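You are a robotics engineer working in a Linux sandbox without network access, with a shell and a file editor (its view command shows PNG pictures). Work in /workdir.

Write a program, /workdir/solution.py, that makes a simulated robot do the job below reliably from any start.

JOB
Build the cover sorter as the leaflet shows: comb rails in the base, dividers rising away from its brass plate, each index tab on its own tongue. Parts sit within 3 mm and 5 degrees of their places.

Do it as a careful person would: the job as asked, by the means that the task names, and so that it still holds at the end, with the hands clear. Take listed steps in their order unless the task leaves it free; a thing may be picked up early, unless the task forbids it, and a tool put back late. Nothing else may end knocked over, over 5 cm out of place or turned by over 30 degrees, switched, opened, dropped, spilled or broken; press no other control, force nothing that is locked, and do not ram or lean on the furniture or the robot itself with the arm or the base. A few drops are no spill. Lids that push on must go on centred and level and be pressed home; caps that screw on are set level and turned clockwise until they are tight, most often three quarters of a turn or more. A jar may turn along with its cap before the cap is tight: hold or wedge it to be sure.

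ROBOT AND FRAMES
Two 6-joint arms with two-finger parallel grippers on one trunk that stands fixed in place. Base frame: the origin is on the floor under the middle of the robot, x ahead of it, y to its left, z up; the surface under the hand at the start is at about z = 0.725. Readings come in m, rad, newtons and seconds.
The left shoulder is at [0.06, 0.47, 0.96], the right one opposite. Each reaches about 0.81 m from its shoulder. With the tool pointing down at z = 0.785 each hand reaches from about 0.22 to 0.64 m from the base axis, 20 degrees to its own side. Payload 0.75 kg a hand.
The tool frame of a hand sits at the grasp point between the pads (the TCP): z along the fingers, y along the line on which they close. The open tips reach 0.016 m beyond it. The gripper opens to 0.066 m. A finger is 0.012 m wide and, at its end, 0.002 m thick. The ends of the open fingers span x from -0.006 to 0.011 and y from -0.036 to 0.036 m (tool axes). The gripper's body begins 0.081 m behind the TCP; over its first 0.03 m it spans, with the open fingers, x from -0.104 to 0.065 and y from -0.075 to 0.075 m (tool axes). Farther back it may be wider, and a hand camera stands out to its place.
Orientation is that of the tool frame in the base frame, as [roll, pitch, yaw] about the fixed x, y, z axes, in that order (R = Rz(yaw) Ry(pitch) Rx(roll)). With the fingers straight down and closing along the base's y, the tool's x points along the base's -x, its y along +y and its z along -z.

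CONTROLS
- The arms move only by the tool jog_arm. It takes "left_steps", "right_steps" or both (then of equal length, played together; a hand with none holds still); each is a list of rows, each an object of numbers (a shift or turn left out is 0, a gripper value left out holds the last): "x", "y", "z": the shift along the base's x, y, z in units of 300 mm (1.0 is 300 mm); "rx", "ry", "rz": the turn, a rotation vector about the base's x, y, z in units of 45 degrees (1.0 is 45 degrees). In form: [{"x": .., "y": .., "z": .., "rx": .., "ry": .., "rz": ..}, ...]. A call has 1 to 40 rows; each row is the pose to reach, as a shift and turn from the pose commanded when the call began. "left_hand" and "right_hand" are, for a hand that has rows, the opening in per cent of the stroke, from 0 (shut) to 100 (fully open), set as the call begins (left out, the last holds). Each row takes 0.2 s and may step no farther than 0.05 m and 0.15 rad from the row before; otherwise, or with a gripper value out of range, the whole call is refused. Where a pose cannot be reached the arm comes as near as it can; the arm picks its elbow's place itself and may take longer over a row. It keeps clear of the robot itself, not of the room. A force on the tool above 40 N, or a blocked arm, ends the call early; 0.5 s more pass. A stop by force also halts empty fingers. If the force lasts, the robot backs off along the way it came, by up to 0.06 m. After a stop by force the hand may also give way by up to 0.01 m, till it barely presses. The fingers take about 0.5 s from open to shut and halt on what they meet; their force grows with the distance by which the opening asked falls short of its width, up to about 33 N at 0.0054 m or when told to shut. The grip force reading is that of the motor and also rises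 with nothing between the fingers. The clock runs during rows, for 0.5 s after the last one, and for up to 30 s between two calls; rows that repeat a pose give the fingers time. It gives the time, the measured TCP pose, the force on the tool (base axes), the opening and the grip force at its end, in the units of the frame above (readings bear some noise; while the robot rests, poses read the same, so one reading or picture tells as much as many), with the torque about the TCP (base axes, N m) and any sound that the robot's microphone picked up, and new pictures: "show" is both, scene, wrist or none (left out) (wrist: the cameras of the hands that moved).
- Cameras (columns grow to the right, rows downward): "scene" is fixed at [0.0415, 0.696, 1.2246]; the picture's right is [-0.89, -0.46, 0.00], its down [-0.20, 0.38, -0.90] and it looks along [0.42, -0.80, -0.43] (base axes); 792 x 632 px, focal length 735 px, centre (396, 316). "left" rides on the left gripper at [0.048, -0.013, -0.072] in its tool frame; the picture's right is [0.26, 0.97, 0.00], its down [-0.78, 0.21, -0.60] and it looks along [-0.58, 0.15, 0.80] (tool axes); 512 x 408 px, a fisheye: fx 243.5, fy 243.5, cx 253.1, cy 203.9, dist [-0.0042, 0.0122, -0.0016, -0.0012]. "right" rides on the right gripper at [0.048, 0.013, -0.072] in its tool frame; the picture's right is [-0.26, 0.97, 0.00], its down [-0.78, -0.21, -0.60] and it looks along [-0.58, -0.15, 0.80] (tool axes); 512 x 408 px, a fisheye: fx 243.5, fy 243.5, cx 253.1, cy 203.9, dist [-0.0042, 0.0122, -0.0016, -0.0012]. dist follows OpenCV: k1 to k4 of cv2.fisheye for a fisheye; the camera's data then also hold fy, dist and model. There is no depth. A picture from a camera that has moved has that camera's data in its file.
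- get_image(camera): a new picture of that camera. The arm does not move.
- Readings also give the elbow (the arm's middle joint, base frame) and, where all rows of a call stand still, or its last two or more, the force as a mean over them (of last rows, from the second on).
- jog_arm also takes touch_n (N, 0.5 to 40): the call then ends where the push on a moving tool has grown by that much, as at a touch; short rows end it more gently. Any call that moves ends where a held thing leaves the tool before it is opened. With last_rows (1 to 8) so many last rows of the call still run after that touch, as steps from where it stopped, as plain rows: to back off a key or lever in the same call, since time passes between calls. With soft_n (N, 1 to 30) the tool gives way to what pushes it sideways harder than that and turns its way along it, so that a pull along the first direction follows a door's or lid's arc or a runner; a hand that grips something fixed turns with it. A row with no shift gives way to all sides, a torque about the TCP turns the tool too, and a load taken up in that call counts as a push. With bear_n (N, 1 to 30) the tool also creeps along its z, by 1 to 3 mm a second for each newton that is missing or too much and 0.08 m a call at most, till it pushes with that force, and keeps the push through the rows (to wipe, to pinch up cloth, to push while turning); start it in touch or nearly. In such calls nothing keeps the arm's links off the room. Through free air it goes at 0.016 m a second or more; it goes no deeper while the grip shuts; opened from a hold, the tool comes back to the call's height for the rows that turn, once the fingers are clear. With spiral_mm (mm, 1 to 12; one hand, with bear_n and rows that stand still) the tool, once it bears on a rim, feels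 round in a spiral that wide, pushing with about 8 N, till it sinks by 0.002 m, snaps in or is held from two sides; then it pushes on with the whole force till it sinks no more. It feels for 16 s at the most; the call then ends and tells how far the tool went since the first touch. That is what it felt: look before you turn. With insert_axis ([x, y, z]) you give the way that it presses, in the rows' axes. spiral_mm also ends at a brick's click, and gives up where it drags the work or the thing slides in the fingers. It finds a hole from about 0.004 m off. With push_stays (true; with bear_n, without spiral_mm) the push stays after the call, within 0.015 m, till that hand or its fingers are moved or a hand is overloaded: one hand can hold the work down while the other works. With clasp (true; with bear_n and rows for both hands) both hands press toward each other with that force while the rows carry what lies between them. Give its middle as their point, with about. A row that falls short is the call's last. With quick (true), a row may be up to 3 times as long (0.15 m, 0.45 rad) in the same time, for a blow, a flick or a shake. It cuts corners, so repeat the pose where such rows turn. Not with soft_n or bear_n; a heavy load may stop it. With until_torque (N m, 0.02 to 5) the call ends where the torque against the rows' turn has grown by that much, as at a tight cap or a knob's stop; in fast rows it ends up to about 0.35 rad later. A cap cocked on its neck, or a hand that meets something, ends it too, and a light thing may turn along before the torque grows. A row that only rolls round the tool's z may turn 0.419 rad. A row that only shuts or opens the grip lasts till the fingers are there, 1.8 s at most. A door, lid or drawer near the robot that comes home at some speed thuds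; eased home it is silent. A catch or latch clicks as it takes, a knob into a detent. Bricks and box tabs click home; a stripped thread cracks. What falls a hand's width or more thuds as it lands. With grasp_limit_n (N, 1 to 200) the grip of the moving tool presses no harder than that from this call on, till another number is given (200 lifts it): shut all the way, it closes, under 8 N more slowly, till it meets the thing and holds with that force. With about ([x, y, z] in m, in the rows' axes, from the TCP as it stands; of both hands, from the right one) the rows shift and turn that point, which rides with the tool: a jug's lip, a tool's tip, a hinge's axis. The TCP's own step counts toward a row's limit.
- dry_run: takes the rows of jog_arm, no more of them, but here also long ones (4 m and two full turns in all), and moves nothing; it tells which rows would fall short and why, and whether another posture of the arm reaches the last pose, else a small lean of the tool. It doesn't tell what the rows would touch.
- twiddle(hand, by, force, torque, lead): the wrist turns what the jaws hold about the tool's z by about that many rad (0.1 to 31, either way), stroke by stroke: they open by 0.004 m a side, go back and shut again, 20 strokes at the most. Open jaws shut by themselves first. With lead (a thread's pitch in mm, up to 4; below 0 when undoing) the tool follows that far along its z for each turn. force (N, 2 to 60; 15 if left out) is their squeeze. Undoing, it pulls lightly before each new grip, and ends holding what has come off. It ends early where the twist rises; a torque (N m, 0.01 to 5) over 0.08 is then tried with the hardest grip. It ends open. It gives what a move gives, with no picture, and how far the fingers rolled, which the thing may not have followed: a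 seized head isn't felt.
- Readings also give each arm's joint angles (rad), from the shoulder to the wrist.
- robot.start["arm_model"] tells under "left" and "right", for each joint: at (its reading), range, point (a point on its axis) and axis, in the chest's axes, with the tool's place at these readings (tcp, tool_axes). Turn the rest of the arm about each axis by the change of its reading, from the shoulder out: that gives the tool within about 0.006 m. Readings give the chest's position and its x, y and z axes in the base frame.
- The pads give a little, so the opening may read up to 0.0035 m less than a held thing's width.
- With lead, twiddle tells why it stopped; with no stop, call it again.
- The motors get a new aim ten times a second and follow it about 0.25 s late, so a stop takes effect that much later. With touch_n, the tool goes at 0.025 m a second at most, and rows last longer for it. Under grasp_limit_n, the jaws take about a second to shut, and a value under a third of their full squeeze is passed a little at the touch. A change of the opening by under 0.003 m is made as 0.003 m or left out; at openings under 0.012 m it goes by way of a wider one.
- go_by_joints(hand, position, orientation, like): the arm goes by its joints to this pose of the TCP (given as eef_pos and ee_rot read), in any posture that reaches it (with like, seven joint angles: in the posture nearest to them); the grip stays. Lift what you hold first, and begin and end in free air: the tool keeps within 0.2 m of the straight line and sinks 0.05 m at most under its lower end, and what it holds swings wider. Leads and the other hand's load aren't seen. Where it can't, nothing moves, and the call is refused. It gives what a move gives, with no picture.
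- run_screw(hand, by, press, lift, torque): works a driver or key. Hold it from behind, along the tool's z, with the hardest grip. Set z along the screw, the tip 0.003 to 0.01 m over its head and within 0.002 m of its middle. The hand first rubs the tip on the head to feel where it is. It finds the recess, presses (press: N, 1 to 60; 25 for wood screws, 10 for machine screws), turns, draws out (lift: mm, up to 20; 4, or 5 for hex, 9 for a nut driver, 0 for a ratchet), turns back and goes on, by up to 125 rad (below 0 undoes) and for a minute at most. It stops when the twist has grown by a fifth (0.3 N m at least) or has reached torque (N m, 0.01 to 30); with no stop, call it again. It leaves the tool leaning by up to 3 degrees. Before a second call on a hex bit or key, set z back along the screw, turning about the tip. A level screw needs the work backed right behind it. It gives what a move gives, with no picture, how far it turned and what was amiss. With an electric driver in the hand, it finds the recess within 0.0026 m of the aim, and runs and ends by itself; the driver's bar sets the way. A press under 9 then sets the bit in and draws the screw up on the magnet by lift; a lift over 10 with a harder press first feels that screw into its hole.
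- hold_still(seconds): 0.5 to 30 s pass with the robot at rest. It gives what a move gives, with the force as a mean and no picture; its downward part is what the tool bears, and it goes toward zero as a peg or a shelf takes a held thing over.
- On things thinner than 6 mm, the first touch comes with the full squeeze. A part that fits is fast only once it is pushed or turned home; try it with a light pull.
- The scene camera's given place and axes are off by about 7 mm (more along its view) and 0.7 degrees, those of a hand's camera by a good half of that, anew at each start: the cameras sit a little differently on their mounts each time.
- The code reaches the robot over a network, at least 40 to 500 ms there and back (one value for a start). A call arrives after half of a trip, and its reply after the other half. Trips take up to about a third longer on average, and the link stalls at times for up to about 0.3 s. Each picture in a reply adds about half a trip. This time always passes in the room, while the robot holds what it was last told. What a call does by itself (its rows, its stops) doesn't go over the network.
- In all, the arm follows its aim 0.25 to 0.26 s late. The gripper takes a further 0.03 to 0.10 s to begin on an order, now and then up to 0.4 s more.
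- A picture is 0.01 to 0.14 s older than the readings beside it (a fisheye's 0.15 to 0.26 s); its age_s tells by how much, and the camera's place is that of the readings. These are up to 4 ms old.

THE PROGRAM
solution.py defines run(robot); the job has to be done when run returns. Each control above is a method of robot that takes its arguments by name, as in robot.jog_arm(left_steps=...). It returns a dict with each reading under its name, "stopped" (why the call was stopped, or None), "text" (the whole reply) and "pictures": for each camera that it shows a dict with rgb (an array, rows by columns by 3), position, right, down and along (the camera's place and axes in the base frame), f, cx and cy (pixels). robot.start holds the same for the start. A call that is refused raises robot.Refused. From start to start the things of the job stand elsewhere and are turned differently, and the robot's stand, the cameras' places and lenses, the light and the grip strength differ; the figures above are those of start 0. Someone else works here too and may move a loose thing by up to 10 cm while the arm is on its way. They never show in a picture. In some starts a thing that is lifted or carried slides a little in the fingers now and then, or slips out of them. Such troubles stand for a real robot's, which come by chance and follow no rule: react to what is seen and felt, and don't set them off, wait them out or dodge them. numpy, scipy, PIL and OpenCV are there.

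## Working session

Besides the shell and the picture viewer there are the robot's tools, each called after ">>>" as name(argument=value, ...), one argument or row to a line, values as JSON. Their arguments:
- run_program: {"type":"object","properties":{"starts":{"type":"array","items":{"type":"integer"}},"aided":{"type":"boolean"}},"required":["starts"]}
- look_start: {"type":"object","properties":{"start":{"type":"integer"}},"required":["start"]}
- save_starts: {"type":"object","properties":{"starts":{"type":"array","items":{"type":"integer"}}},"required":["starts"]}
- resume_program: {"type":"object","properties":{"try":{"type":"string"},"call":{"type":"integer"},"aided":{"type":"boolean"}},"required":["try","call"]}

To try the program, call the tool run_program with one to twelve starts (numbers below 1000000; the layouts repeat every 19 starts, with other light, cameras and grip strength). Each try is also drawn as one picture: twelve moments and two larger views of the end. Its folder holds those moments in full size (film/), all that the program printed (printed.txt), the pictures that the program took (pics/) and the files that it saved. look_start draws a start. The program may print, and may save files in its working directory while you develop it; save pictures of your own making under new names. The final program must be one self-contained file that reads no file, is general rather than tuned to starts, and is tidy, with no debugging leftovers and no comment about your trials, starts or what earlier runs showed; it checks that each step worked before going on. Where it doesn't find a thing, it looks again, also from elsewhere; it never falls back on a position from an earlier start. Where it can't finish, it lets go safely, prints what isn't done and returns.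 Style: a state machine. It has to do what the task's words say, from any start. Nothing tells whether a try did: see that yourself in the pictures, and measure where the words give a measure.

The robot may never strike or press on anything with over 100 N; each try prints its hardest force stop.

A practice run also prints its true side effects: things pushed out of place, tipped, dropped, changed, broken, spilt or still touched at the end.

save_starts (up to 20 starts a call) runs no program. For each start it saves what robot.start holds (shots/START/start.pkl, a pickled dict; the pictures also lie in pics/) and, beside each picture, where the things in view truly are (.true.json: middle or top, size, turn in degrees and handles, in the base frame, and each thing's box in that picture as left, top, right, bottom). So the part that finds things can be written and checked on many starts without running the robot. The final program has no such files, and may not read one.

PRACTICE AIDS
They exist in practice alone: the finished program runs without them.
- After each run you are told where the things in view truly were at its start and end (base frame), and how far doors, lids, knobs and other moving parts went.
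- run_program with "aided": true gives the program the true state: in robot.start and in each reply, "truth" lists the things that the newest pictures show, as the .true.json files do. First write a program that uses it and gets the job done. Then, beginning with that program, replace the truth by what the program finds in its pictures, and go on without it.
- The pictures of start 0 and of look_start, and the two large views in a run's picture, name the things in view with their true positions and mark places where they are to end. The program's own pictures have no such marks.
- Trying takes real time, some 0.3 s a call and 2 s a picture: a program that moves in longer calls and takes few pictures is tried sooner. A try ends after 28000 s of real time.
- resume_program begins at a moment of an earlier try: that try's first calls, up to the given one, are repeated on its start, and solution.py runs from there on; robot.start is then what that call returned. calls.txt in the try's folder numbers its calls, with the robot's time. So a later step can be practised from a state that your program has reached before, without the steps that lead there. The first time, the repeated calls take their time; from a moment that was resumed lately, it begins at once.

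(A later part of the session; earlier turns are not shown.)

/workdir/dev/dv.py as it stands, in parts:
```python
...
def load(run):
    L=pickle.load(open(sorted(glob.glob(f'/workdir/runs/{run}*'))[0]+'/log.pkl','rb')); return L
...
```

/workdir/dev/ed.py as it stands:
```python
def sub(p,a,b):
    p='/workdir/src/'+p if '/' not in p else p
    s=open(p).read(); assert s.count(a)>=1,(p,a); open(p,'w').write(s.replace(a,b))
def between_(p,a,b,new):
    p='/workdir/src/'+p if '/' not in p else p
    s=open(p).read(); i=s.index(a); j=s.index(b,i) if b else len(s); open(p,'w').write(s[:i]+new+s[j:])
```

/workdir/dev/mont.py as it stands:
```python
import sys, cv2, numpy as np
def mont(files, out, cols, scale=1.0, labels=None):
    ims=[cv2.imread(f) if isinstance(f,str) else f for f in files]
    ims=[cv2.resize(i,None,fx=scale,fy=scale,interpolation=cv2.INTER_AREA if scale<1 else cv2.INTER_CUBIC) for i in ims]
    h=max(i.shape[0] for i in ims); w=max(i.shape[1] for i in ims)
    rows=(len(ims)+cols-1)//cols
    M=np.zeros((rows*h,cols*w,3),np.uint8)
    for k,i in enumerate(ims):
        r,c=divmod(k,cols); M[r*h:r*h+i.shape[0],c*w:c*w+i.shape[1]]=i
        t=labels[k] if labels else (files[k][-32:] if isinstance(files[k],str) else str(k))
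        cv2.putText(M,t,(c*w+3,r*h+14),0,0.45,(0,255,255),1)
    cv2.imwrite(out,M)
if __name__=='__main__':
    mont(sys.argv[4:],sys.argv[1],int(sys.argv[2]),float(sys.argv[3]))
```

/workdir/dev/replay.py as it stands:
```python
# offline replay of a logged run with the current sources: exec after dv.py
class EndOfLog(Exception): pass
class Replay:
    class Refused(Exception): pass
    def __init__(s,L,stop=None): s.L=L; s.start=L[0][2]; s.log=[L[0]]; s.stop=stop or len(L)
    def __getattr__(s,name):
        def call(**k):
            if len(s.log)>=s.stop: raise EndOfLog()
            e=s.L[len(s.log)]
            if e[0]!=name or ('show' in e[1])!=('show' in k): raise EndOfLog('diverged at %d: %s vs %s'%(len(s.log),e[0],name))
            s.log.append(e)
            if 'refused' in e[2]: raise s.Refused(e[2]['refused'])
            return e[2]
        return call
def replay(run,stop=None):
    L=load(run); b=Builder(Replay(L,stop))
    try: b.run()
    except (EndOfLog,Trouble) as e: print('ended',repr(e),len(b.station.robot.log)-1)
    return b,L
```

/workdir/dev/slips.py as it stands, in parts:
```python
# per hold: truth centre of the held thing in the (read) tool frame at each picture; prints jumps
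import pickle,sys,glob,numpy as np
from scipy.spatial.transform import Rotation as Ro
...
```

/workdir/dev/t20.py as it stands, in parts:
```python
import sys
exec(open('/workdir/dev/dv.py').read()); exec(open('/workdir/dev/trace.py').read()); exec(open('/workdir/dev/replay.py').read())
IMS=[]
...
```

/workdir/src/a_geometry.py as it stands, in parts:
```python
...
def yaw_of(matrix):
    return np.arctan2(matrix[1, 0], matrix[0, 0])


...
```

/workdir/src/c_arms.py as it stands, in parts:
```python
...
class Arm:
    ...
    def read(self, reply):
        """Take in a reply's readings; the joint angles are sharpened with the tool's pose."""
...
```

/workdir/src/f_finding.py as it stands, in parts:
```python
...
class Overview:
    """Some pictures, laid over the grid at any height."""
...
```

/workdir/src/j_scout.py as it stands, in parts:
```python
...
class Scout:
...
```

>>> run_program(
  starts=[19,20,21,22,24,25,26,27,28,29,31,32],
  aided=true,
)

```text
start 19: the program ran to its end; ended at 1376 s after 602 calls; force stops 0; side effects: none; picture: runs/014_start19/film.png
truly, at the start (base frame, m): sorter base middle [0.415, -0.059, 0.735], turned -89.0 degrees; comb rail middle [0.401, 0.192, 0.759], turned -9.0 degrees; comb rail middle [0.394, 0.148, 0.759], turned -9.0 degrees; plywood divider middle [0.357, -0.297, 0.763], turned -99.0 degrees; plywood divider middle [0.32, -0.29, 0.773], turned -99.0 degrees; red index tab middle [0.488, 0.318, 0.738], turned -101.0 degrees; plywood divider middle [0.432, -0.309, 0.779], turned -99.0 degrees; orange index tab middle [0.596, 0.209, 0.738], turned -3.0 degrees; plywood divider middle [0.507, -0.321, 0.784], turned -99.0 degrees; yellow index tab middle [0.434, 0.309, 0.738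], turned -25.0 degrees; plywood divider middle [0.395, -0.303, 0.79], turned -99.0 degrees; green index tab middle [0.55, 0.218, 0.738], turned 109.0 degrees; plywood divider middle [0.545, -0.327, 0.795], turned -99.0 degrees; blue index tab middle [0.67, 0.256, 0.738], turned -137.0 degrees; plywood divider middle [0.47, -0.315, 0.801], turned -99.0 degrees; purple index tab middle [0.564, 0.072, 0.738], turned 156.0 degrees
truly, at the end (base frame, m): sorter base middle [0.372, 0.011, 0.735], turned -100.0 degrees; comb rail middle [0.387, 0.098, 0.761], turned 170.0 degrees; comb rail middle [0.357, -0.075, 0.761], turned 170.0 degrees; plywood divider middle [0.29, 0.026, 0.773], turned -100.0 degrees; plywood divider middle [0.317, 0.021, 0.783], turned -100.0 degrees; red index tab middle [0.328, 0.09, 0.825], turned -100.0 degrees; plywood divider middle [0.345, 0.016, 0.789], turned -100.0 degrees; orange index tab middle [0.352, 0.058, 0.836], turned 80.0 degrees; plywood divider middle [0.372, 0.012, 0.794], turned -100.0 degrees; yellow index tab middle [0.374, 0.026, 0.847], turned 80.0 degrees; plywood divider middle [0.4, 0.007, 0.8], turned -100.0 degrees; green index tab middle [0.398, -0.006, 0.858], turned 81.0 degrees; plywood divider middle [0.427, 0.002, 0.805], turned -100.0 degrees; blue index tab middle [0.42, -0.04, 0.869], turned -100.0 degrees; plywood divider middle [0.455, -0.003, 0.811], turned -100.0 degrees; purple index tab middle [0.443, -0.072, 0.88], turned -101.0 degrees
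wall 2789 cpu 226

start 20: the program ran to its end; ended at 1422 s after 575 calls; force stops 0; side effects: none; picture: runs/014_start20/film.png
truly, at the start (base frame, m): sorter base middle [0.375, -0.044, 0.735], turned -65.0 degrees; comb rail middle [0.384, 0.197, 0.759], turned 7.0 degrees; comb rail middle [0.39, 0.153, 0.759], turned 7.0 degrees; plywood divider middle [0.329, -0.314, 0.763], turned -90.0 degrees; plywood divider middle [0.291, -0.314, 0.773], turned -90.0 degrees; red index tab middle [0.366, 0.268, 0.738], turned 54.0 degrees; plywood divider middle [0.405, -0.314, 0.779], turned -90.0 degrees; orange index tab middle [0.375, 0.444, 0.738], turned 128.0 degrees; plywood divider middle [0.481, -0.314, 0.784], turned -90.0 degrees; yellow index tab middle [0.524, 0.169, 0.738], turned 28.0 degrees; plywood divider middle [0.367, -0.314, 0.79], turned -90.0 degrees; green index tab middle [0.545, 0.113, 0.738], turned -93.0 degrees; plywood divider middle [0.519, -0.314, 0.795], turned -90.0 degrees; blue index tab middle [0.27, 0.308, 0.738], turned 131.0 degrees; plywood divider middle [0.443, -0.314, 0.801], turned -90.0 degrees; purple index tab middle [0.294, 0.411, 0.738], turned -77.0 degrees
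truly, at the end (base frame, m): sorter base middle [0.374, -0.045, 0.735], turned -65.0 degrees; comb rail middle [0.337, 0.035, 0.761], turned -155.0 degrees; comb rail middle [0.412, -0.124, 0.761], turned 25.0 degrees; plywood divider middle [0.299, -0.08, 0.773], turned -65.0 degrees; plywood divider middle [0.324, -0.069, 0.783], turned -65.0 degrees; red index tab middle [0.294, -0.005, 0.825], turned 115.0 degrees; plywood divider middle [0.349, -0.056, 0.789], turned -65.0 degrees; orange index tab middle [0.331, -0.018, 0.836], turned 115.0 degrees; plywood divider middle [0.374, -0.044, 0.794], turned -65.0 degrees; yellow index tab middle [0.368, -0.032, 0.847], turned -65.0 degrees; plywood divider middle [0.4, -0.033, 0.8], turned -65.0 degrees; green index tab middle [0.406, -0.046, 0.858], turned -65.0 degrees; plywood divider middle [0.425, -0.021, 0.805], turned -65.0 degrees; blue index tab middle [0.443, -0.059, 0.869], turned -65.0 degrees; plywood divider middle [0.451, -0.009, 0.811], turned -65.0 degrees; purple index tab middle [0.48, -0.072, 0.88], turned 115.0 degrees
wall 2748 cpu 212

start 21: the simulator could not run this start; take another

start 22: the program ran to its end; ended at 1514 s after 679 calls; force stops 0; side effects: none; picture: runs/014_start22/film.png
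truly, at the start (base frame, m): sorter base middle [0.476, 0.064, 0.735], turned 85.0 degrees; comb rail middle [0.479, 0.298, 0.759], turned 18.0 degrees; comb rail middle [0.492, 0.256, 0.759], turned 18.0 degrees; plywood divider middle [0.366, -0.184, 0.763], turned -88.0 degrees; plywood divider middle [0.328, -0.185, 0.773], turned -88.0 degrees; red index tab middle [0.33, 0.217, 0.738], turned 78.0 degrees; plywood divider middle [0.442, -0.182, 0.779], turned -88.0 degrees; orange index tab middle [0.58, 0.496, 0.738], turned 120.0 degrees; plywood divider middle [0.518, -0.179, 0.784], turned -88.0 degrees; yellow index tab middle [0.387, 0.507, 0.738], turned -139.0 degrees; plywood divider middle [0.404, -0.183, 0.79], turned -88.0 degrees; green index tab middle [0.623, 0.284, 0.738], turned 45.0 degrees; plywood divider middle [0.556, -0.178, 0.795], turned -88.0 degrees; blue index tab middle [0.393, 0.434, 0.738], turned 40.0 degrees; plywood divider middle [0.48, -0.181, 0.801], turned -88.0 degrees; purple index tab middle [0.333, 0.286, 0.738], turned 94.0 degrees
truly, at the end (base frame, m): sorter base middle [0.402, 0.051, 0.735], turned 91.0 degrees; comb rail middle [0.404, -0.037, 0.761], turned 1.0 degrees; comb rail middle [0.399, 0.138, 0.761], turned 1.0 degrees; plywood divider middle [0.486, 0.053, 0.773], turned -88.0 degrees; plywood divider middle [0.458, 0.052, 0.783], turned 92.0 degrees; red index tab middle [0.46, -0.018, 0.825], turned 92.0 degrees; plywood divider middle [0.429, 0.051, 0.789], turned 92.0 degrees; orange index tab middle [0.431, 0.009, 0.836], turned 90.0 degrees; plywood divider middle [0.402, 0.051, 0.794], turned 92.0 degrees; yellow index tab middle [0.402, 0.037, 0.847], turned -89.0 degrees; plywood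 divider middle [0.374, 0.05, 0.8], turned 92.0 degrees; green index tab middle [0.374, 0.064, 0.858], turned -88.0 degrees; plywood divider middle [0.346, 0.049, 0.805], turned 92.0 degrees; blue index tab middle [0.345, 0.091, 0.869], turned 92.0 degrees; plywood divider middle [0.318, 0.049, 0.811], turned 92.0 degrees; purple index tab middle [0.316, 0.119, 0.88], turned -89.0 degrees
survey: the brass plate is not found
wall 3017 cpu 239

start 24: the program ran to its end; ended at 1784 s after 767 calls; force stops 0; side effects: none; picture: runs/014_start24/film.png
truly, at the start (base frame, m): sorter base middle [0.527, -0.008, 0.735], turned -76.0 degrees; comb rail middle [0.421, 0.226, 0.759], turned -12.0 degrees; comb rail middle [0.412, 0.183, 0.759], turned -12.0 degrees; plywood divider middle [0.411, -0.265, 0.763], turned -93.0 degrees; plywood divider middle [0.373, -0.263, 0.773], turned -93.0 degrees; red index tab middle [0.362, 0.111, 0.738], turned 71.0 degrees; plywood divider middle [0.487, -0.268, 0.779], turned -93.0 degrees; orange index tab middle [0.347, 0.304, 0.738], turned -27.0 degrees; plywood divider middle [0.563, -0.272, 0.784], turned -93.0 degrees; yellow index tab middle [0.564, 0.285, 0.738], turned 108.0 degrees; plywood divider middle [0.449, -0.266, 0.79], turned -93.0 degrees; green index tab middle [0.625, 0.254, 0.738], turned 117.0 degrees; plywood divider middle [0.601, -0.274, 0.795], turned -93.0 degrees; blue index tab middle [0.488, 0.374, 0.738], turned 113.0 degrees; plywood divider middle [0.525, -0.27, 0.801], turned -93.0 degrees; purple index tab middle [0.598, 0.161, 0.738], turned 62.0 degrees
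truly, at the end (base frame, m): sorter base middle [0.413, 0.027, 0.735], turned -87.0 degrees; comb rail middle [0.408, 0.116, 0.761], turned -176.0 degrees; comb rail middle [0.418, -0.06, 0.761], turned -176.0 degrees; plywood divider middle [0.329, 0.022, 0.773], turned -87.0 degrees; plywood divider middle [0.357, 0.024, 0.783], turned -87.0 degrees; red index tab middle [0.353, 0.094, 0.825], turned -87.0 degrees; plywood divider middle [0.385, 0.026, 0.789], turned -87.0 degrees; orange index tab middle [0.383, 0.067, 0.836], turned -87.0 degrees; plywood divider middle [0.413, 0.028, 0.794], turned -86.0 degrees; yellow index tab middle [0.412, 0.041, 0.847], turned -86.0 degrees; plywood divider middle [0.441, 0.029, 0.8], turned -86.0 degrees; green index tab middle [0.442, 0.016, 0.858], turned 94.0 degrees; plywood divider middle [0.469, 0.031, 0.805], turned -86.0 degrees; blue index tab middle [0.471, -0.01, 0.869], turned 94.0 degrees; plywood divider middle [0.497, 0.033, 0.811], turned -87.0 degrees; purple index tab middle [0.5, -0.037, 0.88], turned 93.0 degrees
carry: the purple tab has slipped out of the fingers
wall 3324 cpu 266

start 25: the program did not end by itself; ended at 39 s after 20 calls; force stops 0; side effects: none; picture: runs/014_start25/film.png
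truly, at the start (base frame, m): sorter base middle [0.402, -0.04, 0.735], turned -90.0 degrees; comb rail middle [0.386, 0.158, 0.759], turned -4.0 degrees; comb rail middle [0.383, 0.114, 0.759], turned -4.0 degrees; plywood divider middle [0.338, -0.287, 0.763], turned -104.0 degrees; plywood divider middle [0.301, -0.278, 0.773], turned -104.0 degrees; red index tab middle [0.34, 0.346, 0.738], turned 136.0 degrees; plywood divider middle [0.411, -0.306, 0.779], turned -104.0 degrees; orange index tab middle [0.483, 0.282, 0.738], turned 177.0 degrees; plywood divider middle [0.485, -0.325, 0.784], turned -104.0 degrees; yellow index tab middle [0.539, 0.288, 0.738], turned 4.0 degrees; plywood divider middle [0.374, -0.297, 0.79], turned -104.0 degrees; green index tab middle [0.313, 0.243, 0.738], turned 121.0 degrees; plywood divider middle [0.522, -0.334, 0.795], turned -104.0 degrees; blue index tab middle [0.523, 0.193, 0.738], turned -76.0 degrees; plywood divider middle [0.448, -0.315, 0.801], turned -104.0 degrees; purple index tab middle [0.5, 0.346, 0.738], turned -84.0 degrees
truly, at the end (base frame, m): sorter base middle [0.402, -0.04, 0.735], turned -90.0 degrees; comb rail middle [0.386, 0.158, 0.759], turned -4.0 degrees; comb rail middle [0.383, 0.114, 0.759], turned -4.0 degrees; plywood divider middle [0.338, -0.287, 0.763], turned -104.0 degrees; plywood divider middle [0.301, -0.278, 0.773], turned -104.0 degrees; red index tab middle [0.34, 0.346, 0.738], turned 136.0 degrees; plywood divider middle [0.411, -0.306, 0.779], turned -104.0 degrees; orange index tab middle [0.483, 0.282, 0.738], turned 177.0 degrees; plywood divider middle [0.485, -0.325, 0.784], turned -104.0 degrees; yellow index tab middle [0.539, 0.288, 0.738], turned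 4.0 degrees; plywood divider middle [0.374, -0.297, 0.79], turned -104.0 degrees; green index tab middle [0.313, 0.243, 0.738], turned 121.0 degrees; plywood divider middle [0.522, -0.334, 0.795], turned -104.0 degrees; blue index tab middle [0.523, 0.193, 0.738], turned -76.0 degrees; plywood divider middle [0.448, -0.315, 0.801], turned -104.0 degrees; purple index tab middle [0.5, 0.346, 0.738], turned -84.0 degrees

start 26: the simulator could not run this start; take another

start 27: the simulator could not run this start; take another

start 28: the program ran to its end; ended at 1723 s after 646 calls; force stops 0; side effects: none; picture: runs/014_start28/film.png
truly, at the start (base frame, m): sorter base middle [0.483, 0.033, 0.735], turned -103.0 degrees; comb rail middle [0.41, 0.286, 0.759], turned -5.0 degrees; comb rail middle [0.406, 0.242, 0.759], turned -5.0 degrees; plywood divider middle [0.321, -0.232, 0.763], turned -87.0 degrees; plywood divider middle [0.283, -0.233, 0.773], turned -87.0 degrees; red index tab middle [0.473, 0.452, 0.738], turned -164.0 degrees; plywood divider middle [0.397, -0.228, 0.779], turned -87.0 degrees; orange index tab middle [0.518, 0.371, 0.738], turned 148.0 degrees; plywood divider middle [0.473, -0.225, 0.784], turned -87.0 degrees; yellow index tab middle [0.308, 0.066, 0.738], turned -124.0 degrees; plywood divider middle [0.359, -0.23, 0.79], turned -87.0 degrees; green index tab middle [0.724, 0.428, 0.738], turned 29.0 degrees; plywood divider middle [0.511, -0.223, 0.795], turned -87.0 degrees; blue index tab middle [0.566, 0.222, 0.738], turned 35.0 degrees; plywood divider middle [0.435, -0.226, 0.801], turned -87.0 degrees; purple index tab middle [0.539, 0.291, 0.738], turned -91.0 degrees
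truly, at the end (base frame, m): sorter base middle [0.382, 0.08, 0.735], turned -95.0 degrees; comb rail middle [0.374, -0.007, 0.761], turned 175.0 degrees; comb rail middle [0.39, 0.168, 0.761], turned -5.0 degrees; plywood divider middle [0.298, 0.088, 0.773], turned -95.0 degrees; plywood divider middle [0.326, 0.086, 0.783], turned -95.0 degrees; red index tab middle [0.333, 0.155, 0.825], turned 85.0 degrees; plywood divider middle [0.355, 0.083, 0.789], turned -95.0 degrees; orange index tab middle [0.359, 0.125, 0.836], turned 85.0 degrees; plywood divider middle [0.382, 0.08, 0.794], turned -95.0 degrees; yellow index tab middle [0.383, 0.094, 0.847], turned 85.0 degrees; plywood divider middle [0.41, 0.078, 0.8], turned -95.0 degrees; green index tab middle [0.409, 0.064, 0.858], turned -95.0 degrees; plywood divider middle [0.438, 0.076, 0.805], turned -95.0 degrees; blue index tab middle [0.434, 0.034, 0.869], turned -95.0 degrees; plywood divider middle [0.465, 0.073, 0.811], turned -95.0 degrees; purple index tab middle [0.459, 0.003, 0.88], turned -95.0 degrees
seat: the orange tab is not where it should be
wall 3112 cpu 228

start 29: the program ran to its end; ended at 478 s after 147 calls; force stops 0; side effects: none; picture: runs/014_start29/film.png
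truly, at the start (base frame, m): sorter base middle [0.422, -0.071, 0.735], turned -3.0 degrees; comb rail middle [0.401, 0.133, 0.759], turned 8.0 degrees; comb rail middle [0.407, 0.089, 0.759], turned 8.0 degrees; plywood divider middle [0.33, -0.326, 0.763], turned -91.0 degrees; plywood divider middle [0.292, -0.325, 0.773], turned -91.0 degrees; red index tab middle [0.635, 0.171, 0.738], turned -128.0 degrees; plywood divider middle [0.406, -0.327, 0.779], turned -91.0 degrees; orange index tab middle [0.277, 0.183, 0.738], turned 73.0 degrees; plywood divider middle [0.482, -0.329, 0.784], turned -91.0 degrees; yellow index tab middle [0.461, 0.308, 0.738], turned -87.0 degrees; plywood divider middle [0.368, -0.327, 0.79], turned -91.0 degrees; green index tab middle [0.581, 0.159, 0.738], turned -168.0 degrees; plywood divider middle [0.52, -0.33, 0.795], turned -91.0 degrees; blue index tab middle [0.436, 0.197, 0.738], turned 73.0 degrees; plywood divider middle [0.444, -0.328, 0.801], turned -91.0 degrees; purple index tab middle [0.495, 0.246, 0.738], turned -49.0 degrees
truly, at the end (base frame, m): sorter base middle [0.422, -0.071, 0.735], turned -3.0 degrees; comb rail middle [0.401, 0.133, 0.759], turned 8.0 degrees; comb rail middle [0.407, 0.089, 0.759], turned 8.0 degrees; plywood divider middle [0.33, -0.326, 0.763], turned -91.0 degrees; plywood divider middle [0.292, -0.325, 0.773], turned -91.0 degrees; red index tab middle [0.635, 0.171, 0.738], turned -128.0 degrees; plywood divider middle [0.406, -0.327, 0.779], turned -91.0 degrees; orange index tab middle [0.277, 0.183, 0.738], turned 73.0 degrees; plywood divider middle [0.482, -0.329, 0.784], turned -91.0 degrees; yellow index tab middle [0.461, 0.308, 0.738], turned -87.0 degrees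; plywood divider middle [0.368, -0.327, 0.79], turned -91.0 degrees; green index tab middle [0.581, 0.159, 0.738], turned -168.0 degrees; plywood divider middle [0.52, -0.33, 0.795], turned -91.0 degrees; blue index tab middle [0.436, 0.197, 0.738], turned 73.0 degrees; plywood divider middle [0.444, -0.328, 0.801], turned -91.0 degrees; purple index tab middle [0.495, 0.246, 0.738], turned -49.0 degrees
survey: not found: comb rail, comb rail
survey: not found: comb rail, comb rail
survey: not found: comb rail, comb rail
survey: not found: comb rail, comb rail
survey: not found: comb rail, comb rail
survey: not found: comb rail, comb rail
survey: not found: comb rail, comb rail
survey: not found: comb rail, comb rail
not done: the comb rail is not in its place
not done: the comb rail is not in its place
not done: the divider 7 is not in its place
not done: the divider 6 is not in its place
not done: the divider 5 is not in its place
not done: the divider 4 is not in its place
not done: the divider 3 is not in its place
not done: the divider 2 is not in its place
not done: the divider 1 is not in its place
not done: the green tab is not in its place
not done: the blue tab is not in its place
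not done: the purple tab is not in its place
not done: the red tab is not in its place
not done: the orange tab is not in its place
not done: the yellow tab is not in its place
wall 867 cpu 89

start 31: the program ran to its end; ended at 1489 s after 633 calls; force stops 0; side effects: none; picture: runs/014_start31/film.png
truly, at the start (base frame, m): sorter base middle [0.419, 0.008, 0.735], turned -108.0 degrees; comb rail middle [0.465, 0.286, 0.759], turned -24.0 degrees; comb rail middle [0.448, 0.245, 0.759], turned -24.0 degrees; plywood divider middle [0.347, -0.25, 0.763], turned -97.0 degrees; plywood divider middle [0.31, -0.245, 0.773], turned -97.0 degrees; red index tab middle [0.5, 0.436, 0.738], turned -147.0 degrees; plywood divider middle [0.423, -0.259, 0.779], turned -97.0 degrees; orange index tab middle [0.342, 0.417, 0.738], turned -106.0 degrees; plywood divider middle [0.498, -0.268, 0.784], turned -97.0 degrees; yellow index tab middle [0.573, 0.381, 0.738], turned 35.0 degrees; plywood divider middle [0.385, -0.254, 0.79], turned -97.0 degrees; green index tab middle [0.418, 0.372, 0.738], turned -98.0 degrees; plywood divider middle [0.536, -0.272, 0.795], turned -97.0 degrees; blue index tab middle [0.58, 0.162, 0.738], turned 97.0 degrees; plywood divider middle [0.461, -0.263, 0.801], turned -97.0 degrees; purple index tab middle [0.297, 0.21, 0.738], turned -20.0 degrees
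truly, at the end (base frame, m): sorter base middle [0.376, 0.08, 0.735], turned -95.0 degrees; comb rail middle [0.369, -0.007, 0.761], turned 175.0 degrees; comb rail middle [0.384, 0.168, 0.761], turned -5.0 degrees; plywood divider middle [0.293, 0.088, 0.773], turned -95.0 degrees; plywood divider middle [0.321, 0.085, 0.783], turned -95.0 degrees; red index tab middle [0.327, 0.155, 0.825], turned 85.0 degrees; plywood divider middle [0.349, 0.083, 0.789], turned -95.0 degrees; orange index tab middle [0.353, 0.125, 0.836], turned 85.0 degrees; plywood divider middle [0.376, 0.081, 0.794], turned -95.0 degrees; yellow index tab middle [0.378, 0.095, 0.847], turned -95.0 degrees; plywood divider middle [0.404, 0.078, 0.8], turned -95.0 degrees; green index tab middle [0.403, 0.065, 0.858], turned 85.0 degrees; plywood divider middle [0.432, 0.076, 0.805], turned -95.0 degrees; blue index tab middle [0.428, 0.034, 0.869], turned 85.0 degrees; plywood divider middle [0.46, 0.073, 0.811], turned -95.0 degrees; purple index tab middle [0.454, 0.003, 0.88], turned 85.0 degrees
lift: the divider 1 has slipped out of the fingers
wall 2882 cpu 233

start 32: the simulator could not run this start; take another
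```

```bash
cd /workdir; free -m; ls runs/014_start25 runs/014_start21 2>&1 | head -30; cat runs/014_start25/printed.txt; tail -3 runs/014_start25/calls.txt | cut -c1-200; df -h . | tail -1; du -sh runs; for s in 19 20 22 24 28 31; do echo "== $s"; grep -E "TROUBLE|RECOVER|INSPECT" runs/014_start$s/trace.txt | cut -c1-160; done
```

```text
               total        used        free      shared  buff/cache   available
Mem:            3984         368        3161          13         686        3616
Swap:              0           0           0
runs/014_start21:
pics
printed.txt
solution.py

runs/014_start25:
calls.txt
film
film.png
pics
printed.txt
solution.py
18 32.9 s jog_arm
19 37.7 s jog_arm
20 38.5 s jog_arm
/dev/vda        252G  5.5G   76G   7% /
4.0G	runs
== 19
596 1352 CHOOSE -> INSPECT 
601 1371 INSPECT -> FINISH 
== 20
569 1400 CHOOSE -> INSPECT 
574 1417 INSPECT -> FINISH 
== 22
31 90 SURVEY TROUBLE Trouble('the brass plate is not found')
31 90 RECOVER -> SURVEY 
673 1485 CHOOSE -> INSPECT 
678 1508 INSPECT -> FINISH 
== 24
585 1360 CARRY TROUBLE Trouble('the purple tab has slipped out of the fingers')
587 1363 RECOVER -> SURVEY 
761 1756 CHOOSE -> INSPECT 
766 1778 INSPECT -> FINISH 
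== 28
564 1505 SEAT TROUBLE Trouble('the orange tab is not where it should be')
565 1508 RECOVER -> SURVEY 
640 1693 CHOOSE -> INSPECT 
645 1716 INSPECT -> FINISH 
== 31
401 948 LIFT TROUBLE Trouble('the divider 1 has slipped out of the fingers')
403 951 RECOVER -> SURVEY 
627 1460 CHOOSE -> INSPECT 
632 1482 INSPECT -> FINISH 
```

```bash
cd /workdir && grep -B9 -A16 "TROUBLE" runs/014_start24/trace.txt | grep -v " fit base:[0-9/]*$" | cut -c1-200; grep -B6 -A3 "TROUBLE" runs/014_start31/trace.txt | cut -c1-200; python - <<'EOF'
import pickle
for run,ns in(('24',(583,584,585)),('31',(400,401))):
    L=pickle.load(open(f'/workdir/runs/014_start{run}/log.pkl','rb'))
    for n in ns:
        r=L[n][2]; h='left' if run=='24' else 'right'
        print(n,r['stopped'],r[h+'_eef_pos'],r[h+'_grip_width'],len(L[n][1].get(h+'_steps',[])),[l for l in r['text'].split('\n') if not l.startswith(('left','right','chest','clock'))][:4])
    del L
EOF
```

```text
576 1332       fit base:s68/103 railR:s96/173 drack:98/55 rail:s95/56 rail:97/43 d1:100/53 d2:98/60 d3:96/66+s93/38 d4:98/104+s97/51 d5:84/80+s98/65 d6:94/98+s96/77 d7:98/140+s97/91 red:s92/51 orange:
576 1332 RELEASE -> CHOOSE rest [-0.3 -0.3 -0.3] [8.3 -4.0 13.0] ERR[1.6 0.4 0.2]
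576 1332 CHOOSE -> APPROACH purple tab left grip 173 cost 3.0 home False goal [380.7 67.2 823.3] 93
578 1344       fit base:82/97+s81/22 railR:s93/115 drack:s80/15 d7:s100/9 red:s92/51 orange:s80/51 yellow:91/32+s88/45 purple:95/67+s93/33
580 1348       fit base:69/62+s76/17 railR:s95/111 drack:s84/25 red:s92/51 orange:s82/51 yellow:s91/46 purple:90/83+s86/22
581 1351 APPROACH -> GRASP tool off [-0.1 -0.7 -0.1] [1.6 1.3 -0.2] w 46.2
582 1353 GRASP -> LIFT tool off [0.6 -0.0 -0.2] [-0.0 5.5 -0.0] w 31.0
584 1356       fit base:81/43+s80/15 railR:s96/107 drack:s90/32 red:s92/51 orange:s80/51 yellow:s89/46 purple:98/52
584 1356 LIFT -> CARRY tool off [0.6 -0.3 -1.9] [-1.5 -24.5 1.3] w 31.0
585 1360 CARRY TROUBLE Trouble('the purple tab has slipped out of the fingers')
587 1363 RECOVER -> SURVEY 
605 1405       fit 
605 1405       fit base:88/71 railR:98/75 rail:93/29 rail:86/33 d1:99/123 d2:95/131 d3:98/128 d4:99/105 d5:99/85 d6:98/69 d7:100/43 orange:80/15 green:100/24 blue:100/9
605 1405       fit base:87/120 railR:81/93 rail:94/19 rail:80/25 d1:95/91 d2:93/74 d3:90/40 d4:85/27 d5:70/30 d6:68/32 d7:88/36 red:66/15 orange:100/15
605 1405       fit base:93/29 railR:80/66 d4:95/24 d5:92/77 d6:94/82 d7:77/102 red:73/15 orange:73/15 yellow:93/15 green:93/32 blue:92/27 purple:93/15
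605 1405       fit red:100/17 yellow:100/15 purple:100/13
605 1405       fit railR:93/73 rail:81/32 d4:95/20 d5:88/34 d6:89/36 red:100/15 orange:77/18 yellow:90/10 purple:100/15
605 1405       fit base:97/81 drack:91/137 rail:94/35 rail:94/26 d1:79/106 d2:98/113 d3:91/113 d4:79/115 d5:90/81 d6:86/75 d7:93/63 green:93/32 blue:100/24
605 1405       fit base:62/63 drack:97/118 rail:77/32 d2:95/44 d3:87/50 d4:77/59 d5:94/39 d6:95/48 green:85/21 blue:100/21
393 927 RELEASE -> CHOOSE rest [-0.1 -0.5 0.1] [1.5 0.0 -0.2] ERR[0.4 -0.3 0.6]
393 927 CHOOSE -> APPROACH divider 1 right grip 143 cost 1.0 home True goal [294.8 87.3 744.9] -95
395 935       fit drack:87/262+s92/162 base:s74/185 rail:s85/95 rail:s78/33 d2:s99/104 d3:s98/86 d4:s100/88 d5:s96/91 d6:s92/74 d7:s90/62 blue:s88/21 d1:83/160+s86/66
397 939       fit drack:81/269+s91/148 base:s74/185 rail:s85/95 rail:s78/32 d2:s99/105 d3:s98/86 d4:s100/88 d5:s96/91 d6:s92/74 d7:s88/62 blue:s88/21 d1:73/164+s84/52
399 944 APPROACH -> GRASP tool off [-0.2 -0.4 0.0] [3.0 1.0 1.5] w 19.1
400 946 GRASP -> LIFT tool off [-0.4 -0.0 -0.0] [0.1 -1.0 0.0] w 3.9
401 948 LIFT TROUBLE Trouble('the divider 1 has slipped out of the fingers')
403 951 RECOVER -> SURVEY 
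422 1002       fit base:78/47
422 1002       fit base:86/80
583 None [0.5975, 0.1662, 0.7675] 0.031 6 []
584 None [0.5979, 0.166, 0.7682] 0.031 1 []
585 stopped in row 6 (left hand): the held thing left the tool; the commanded pose is now the measured one [0.5904, 0.1622, 0.8721] 0.0 24 ['stopped in row 6 (left hand): the held thing left the tool; the commanded pose is now the measured one']
400 None [0.345, -0.2713, 0.7873] 0.0039 4 []
401 stopped in row 9 (right hand): the held thing left the tool; the commanded pose is now the measured one [0.3449, -0.2714, 0.8235] 0.0 9 ['stopped in row 9 (right hand): the held thing left the tool; the commanded pose is now the measured one']
```

```bash
cd /workdir && cat > dev/logwrap.py <<'EOF'


import pickle as _pickle, time as _time, traceback as _tb, resource as _res
class _Logged:
    def __init__(s, robot):
        s._r = robot; s.start = robot.start; s.Refused = robot.Refused; s.log = []; s._f = open('log.pkl', 'wb'); s._put(('start', {}, robot.start))
    def _put(s, e):
        s.log.append(None); r = dict(e[2])
        if r.get('pictures'): r['pictures'] = {c: dict(p, rgb=cv2.imencode('.png', np.ascontiguousarray(p['rgb']), [cv2.IMWRITE_PNG_COMPRESSION, 1])[1]) for c, p in r['pictures'].items()}
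        _pickle.dump((e[0], e[1], r), s._f); s._f.flush()
    def __getattr__(s, name):
        f = getattr(s._r, name)
        def call(**k):
            try: r = f(**k)
            except s.Refused as e:
                s._put((name, k, {'refused': str(e)})); raise
            s._put((name, k, r)); return r
        return call
_real_run = run
def run(robot):
    w = _Logged(robot); t0 = _time.time()
    try: _real_run(w)
    except Exception: open('error.txt','w').write(_tb.format_exc()); print(_tb.format_exc()[-160:])
    finally: print('wall %.0f cpu %.0f MB %d' % (_time.time() - t0, _time.process_time(), _res.getrusage(0).ru_maxrss // 1024))
EOF
python - <<'EOF'
exec(open('/workdir/dev/ed.py').read())
between_('/workdir/dev/dv.py','def load(run)','def overlay','''class _Pic(dict):
    def __getitem__(s,k):
        v=dict.__getitem__(s,k); return cv2.imdecode(v,1) if k=='rgb' and v.ndim<3 else v
def load(run):
    f=open(sorted(glob.glob(f'/workdir/runs/{run}*'))[0]+'/log.pkl','rb'); L=[]
    while True:
        try: e=pickle.load(f)
        except Exception: break
        L+=e if isinstance(e,list) else [e]
    for e in L:
        if e[2].get('pictures'): e[2]['pictures']={c:_Pic(p) for c,p in e[2]['pictures'].items()}
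    return L
''')
EOF
sed -i 's/L=pickle.load(open(d+.\/log.pkl.,.rb.)); last/L=load(d.split("\/")[-1]); last/; s/^import pickle,sys,glob,numpy as np/exec(open("\/workdir\/dev\/dv.py").read())/' dev/slips.py
cat > dev/t21.py <<'EOF'
import sys,resource
exec(open('/workdir/dev/dv.py').read()); exec(open('/workdir/dev/replay.py').read())
_m=Overview.match
def m(s,t,y,c):
    r=_m(s,t,y,c); print('match',[(round(float(a),2),np.round(p[:2,3],3).tolist(),round(np.degrees(yaw_of(p)))) for a,p in r[:4]],resource.getrusage(0).ru_maxrss//1024); return r
Overview.match=m
_t=Scout._try_at
def t(s,b,p,sp):
    r=_t(s,b,p,sp); print('   try',b.name,round(r,2)); return r
Scout._try_at=t
b,L=replay(sys.argv[1],21)
mont([sh.picture.rgb[...,::-1].copy() for sh in b.scout.shots[:6]],'/tmp/a.png',3,1.0)
EOF
OMP_NUM_THREADS=1 python dev/t21.py 014_start29 2>&1 | cut -c1-200 | sed -n 8,32p
```

```text
match [(0.53, [0.414, -0.102], -90), (0.52, [0.42, -0.078], -1)] 294
match [(0.85, [0.357, -0.096], 89), (0.85, [0.36, -0.069], 89), (0.84, [0.36, -0.066], -91), (0.84, [0.36, -0.033], -94)] 340
   try rail rack 0.3
   try rail rack 0.35
   try rail rack 0.41
   try rail rack 0.32
   try rail rack 0.38
   try rail rack 0.35
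   try rail rack 0.3
   try rail rack 0.33
match [(0.81, [0.402, -0.327], -91), (0.81, [0.402, -0.309], -91), (0.78, [0.402, -0.294], -91), (0.77, [0.402, -0.342], -91)] 519
   try divider rack 0.89
   try divider rack 0.89
   try divider rack 0.62
   try divider rack 0.89
   try divider rack 0.55
   try divider rack 0.6
   try divider rack 0.52
   try divider rack 0.62
match [(0.8, [0.633, 0.174], 60), (0.75, [0.633, 0.174], 34), (0.6, [0.618, 0.171], 34), (0.59, [0.615, 0.174], 60)] 519
   try red tab 0.82
   try red tab 0.84
match [(0.58, [0.414, -0.372], 95), (0.58, [0.378, -0.264], 95), (0.58, [0.462, -0.369], 77), (0.58, [0.273, 0.183], 77)] 519
   try orange tab 0.0
   try orange tab 0.0
```

View /tmp/a.png

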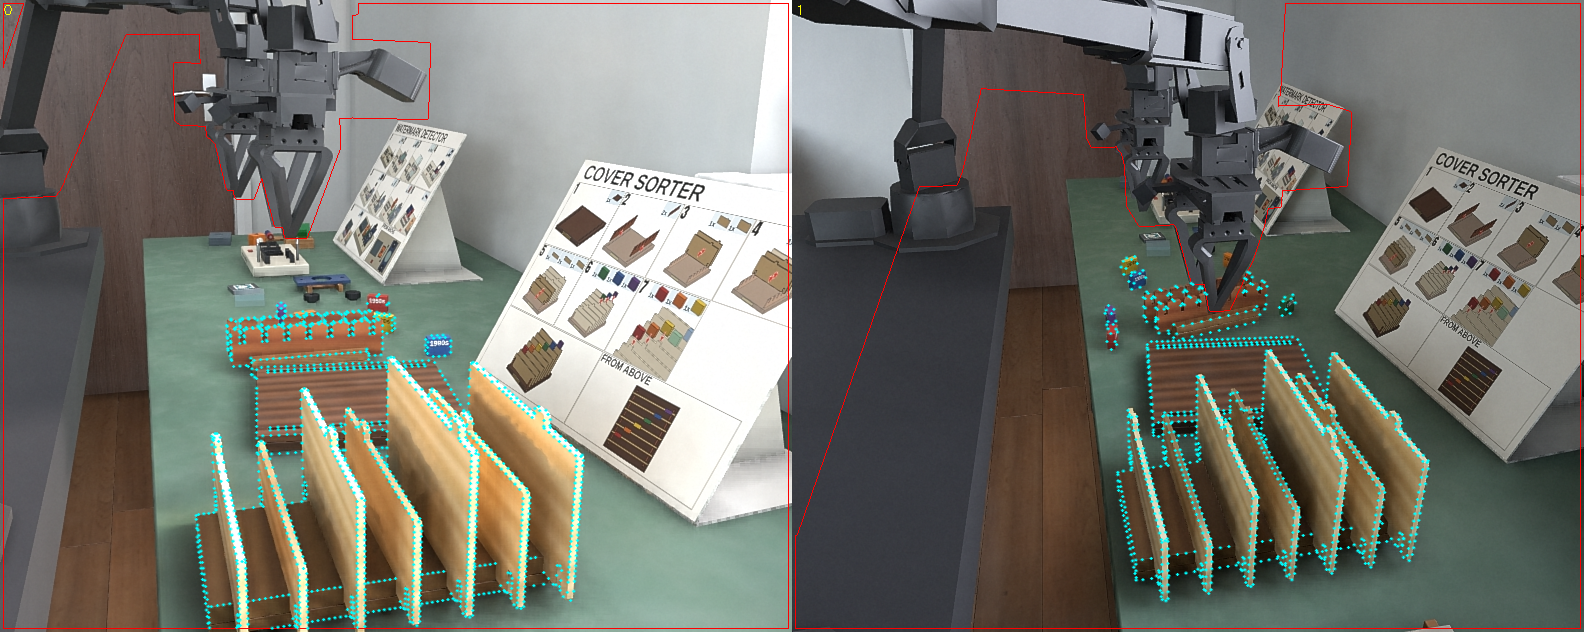

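```bash
cd /workdir && ls runs/014_start29/pics/*_left.png | head -4 | tail -3 > /tmp/l; ls runs/014_start29/pics/*_right.png | head -3 | tail -2 >> /tmp/l; python dev/mont.py /tmp/a.png 3 1.0 $(cat /tmp/l) runs/013_start10/pics/006_left.png
```

```text
(no output)
```

View /tmp/a.png

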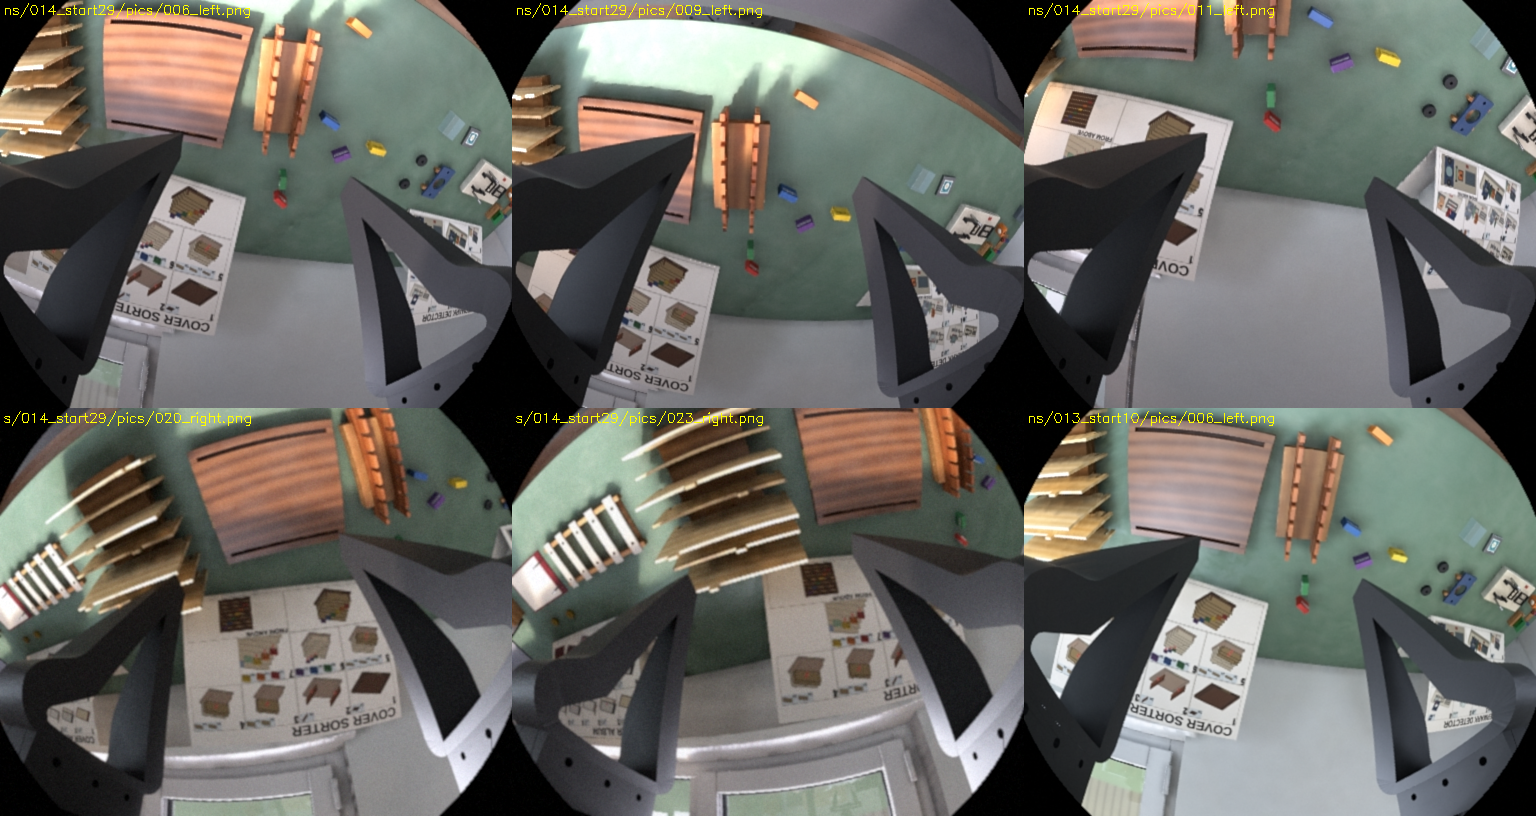

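>>> save_starts(
  starts=[19,20,21,22,23,24,25,26,27,28,29,30,31,32,33,34,35,36,37,38],
)

```text
shots/19: start.pkl, pics/000_scene.true.json, pics/000_right.true.json, pics/000_left.true.json
shots/20: start.pkl, pics/000_scene.true.json, pics/000_right.true.json, pics/000_left.true.json
shots/21: start.pkl, pics/000_scene.true.json, pics/000_right.true.json, pics/000_left.true.json
shots/22: start.pkl, pics/000_scene.true.json, pics/000_right.true.json, pics/000_left.true.json
shots/23: start.pkl, pics/000_scene.true.json, pics/000_right.true.json, pics/000_left.true.json
shots/24: start.pkl, pics/000_scene.true.json, pics/000_right.true.json, pics/000_left.true.json
shots/25: start.pkl, pics/000_scene.true.json, pics/000_right.true.json, pics/000_left.true.json
shots/26: start.pkl, pics/000_scene.true.json, pics/000_right.true.json, pics/000_left.true.json
shots/27: start.pkl, pics/000_scene.true.json, pics/000_right.true.json, pics/000_left.true.json
shots/28: start.pkl, pics/000_scene.true.json, pics/000_right.true.json, pics/000_left.true.json
shots/29: start.pkl, pics/000_scene.true.json, pics/000_right.true.json, pics/000_left.true.json
shots/30: start.pkl, pics/000_scene.true.json, pics/000_right.true.json, pics/000_left.true.json
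shots/31: start.pkl, pics/000_scene.true.json, pics/000_right.true.json, pics/000_left.true.json
shots/32: start.pkl, pics/000_scene.true.json, pics/000_right.true.json, pics/000_left.true.json
shots/33: start.pkl, pics/000_scene.true.json, pics/000_right.true.json, pics/000_left.true.json
shots/34: start.pkl, pics/000_scene.true.json, pics/000_right.true.json, pics/000_left.true.json
shots/35: start.pkl, pics/000_scene.true.json, pics/000_right.true.json, pics/000_left.true.json
shots/36: start.pkl, pics/000_scene.true.json, pics/000_right.true.json, pics/000_left.true.json
shots/37: start.pkl, pics/000_scene.true.json, pics/000_right.true.json, pics/000_left.true.json
shots/38: start.pkl, pics/000_scene.true.json, pics/000_right.true.json, pics/000_left.true.json
```

```bash
cd /workdir && cat dev/t10.py | head -40; grep -B8 -A6 "TROUBLE" runs/014_start28/trace.txt | cut -c1-330
```

```text
exec(open('/workdir/dev/dv.py').read())
class Fake:
    def __init__(s,start): s.start=start
def station_from_log(path,only=None):
    L=pickle.load(open(path,'rb')); st=Station(Fake(L[0][2])); kit=Kit(st.world); sc=Scout(st,kit); n=0
    for name,k,r in L[1:]:
        if 'refused' in r or 'left_eef_pos' not in r: continue
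        st.listen(r)
        for h,d in r.get('pictures',{}).items():
            if h=='scene': continue
            n+=1
            if only and n not in only: continue
            hand=st.world.hands[h]; shot=Shot(hand,d); hand.fingers.shape=finger_shape(hand.arm.opening)
            st.world.observe(shot.picture,hand.camera,[hand.fingers]); st.world.mask_fingers(shot.picture,hand); sc.shots.append(shot)
    return st,kit,sc
def errs(seed,kit):
    T=true_things(seed); out={}
    def e(P,Q,per): return '%5.1f %5.1f %5.1f'%(*(1000*(P[:2,3]-Q[:2,3])),np.degrees(wrap(yaw_of(P)-yaw_of(Q),per)))
    out['base']=e(kit.base.pose(),tpose([t for t in T if 'base' in t['name']][0]),np.pi) if kit.base.present else 'MISSING'
    for rack,key,per in((kit.rail_rack,'rail',np.pi),(kit.divider_rack,'divider',2*np.pi)):
        R=[tpose(t) for t in T if key in t['name']]; c=np.mean([d[:3,3] for d in R],0)
        out[key]=e(rack.pose(),upright(c[0],c[1],TABLE_Z,yaw_of(R[0])),per) if rack.present else 'MISSING'
    for tab in kit.tabs:
        t=[t for t in T if t['name'].startswith(tab.colour)]
        out[tab.colour]=(e(tab.body.pose(),tpose(t[0]),np.pi) if t else '?') if tab.body.present else 'MISSING'
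    return out
if __name__=='__main__':
  for seed in [int(a) for a in sys.argv[1:]]:
    st,kit,sc=station_from_log(f'runs/008_start{seed}/log.pkl',(2,3,5,6,8,9,10,11,13)); t0=time.time(); ts=[]
    fits=[]; of=sc._fit
    def fit(b,s):
        v=of(b,s); fits.append(round(float(v),2)); return v
    sc._fit=fit
    def tick(): ts.append('%.0fs %s'%(time.time()-t0,fits[:])); fits.clear()
    sc.find_base(); tick()
    true=tpose([t for t in true_things(seed) if 'base' in t['name']][0]); side=-1 if abs(wrap(yaw_of(true)-yaw_of(kit.base.pose())))<1 else 1
    y=np.round([sc._yellowness(sc.shots,side),sc._yellowness(sc.shots,-side)],2).tolist()
    sc.find_rack(kit.rail_rack,'cherry'); tick(); sc.find_rack(kit.divider_rack,'plywood'); tick()
    for t in kit.tabs: sc.find_tab(t)
    tick(); print(seed,ts,'\n  brass',y,'\n  ',errs(seed,kit),flush=True)
557 1492    bring  [0.0 0.0 13.0] got [1.1 -0.4 12.0 12.0] rot [2.6 -1.0 -0.9]
558 1493    bring  [0.0 0.0 13.0] got [0.9 -0.8 12.2 12.2] rot [1.6 -0.6 -1.1]
559 1496    steady [0.0 0.0 8.2] got [0.3 -0.3 8.5 8.5] rot [-5.4 -1.2 -0.0]
560 1498    steady [0.0 0.0 4.2] got [0.5 1.9 2.0 2.0] rot [8.5 -6.5 2.8]
561 1500    steady [0.0 0.0 3.0] got [0.7 -1.0 3.2 3.2] rot [-1.3 -2.8 -6.0]
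562 1502    steady [0.0 0.0 -0.8] got [0.2 -0.8 -0.5 -0.5] rot [-6.3 3.1 6.0]
563 1503    steady [0.0 0.0 -2.0] got [-0.7 -0.8 -0.4 -0.4] rot [0.6 0.5 -0.6]
564 1505       fit base:94/806+s90/663 railR:100/35+s96/108 drack:41/27+s95/22 rail:88/67+s88/61 rail:100/14+s76/17 d1:100/104+s98/89 d2:98/58+s95/65 d3:94/126+s91/59 d4:94/134+s97/44 d5:100/85+s98/53 d6:100/58+s98/56 d7:100/23+s96/63 red:96/88+s88/18 yellow:s100/37 orange:46/35
564 1505 SEAT TROUBLE Trouble('the orange tab is not where it should be')
565 1508 RECOVER -> SURVEY 
572 1533       fit base:86/61
572 1533       fit base:70/30
572 1533       fit base:68/16
572 1533 SURVEY -> CARRY base [380.9 78.4 725.0] -95.4
574 1541       fit base:86/907+s83/730 railR:97/42+s95/108 drack:75/31+s96/27 rail:91/78+s91/61 rail:100/12+s76/17 d1:98/111+s98/88 d2:100/78+s94/65 d3:29/107+s33/79 d4:94/133+s94/56 d5:100/93+s98/56 d6:100/97+s98/64 d7:76/72+s94/75 red:83/59+s95/21 yellow:s97/37 orange:69/35
```

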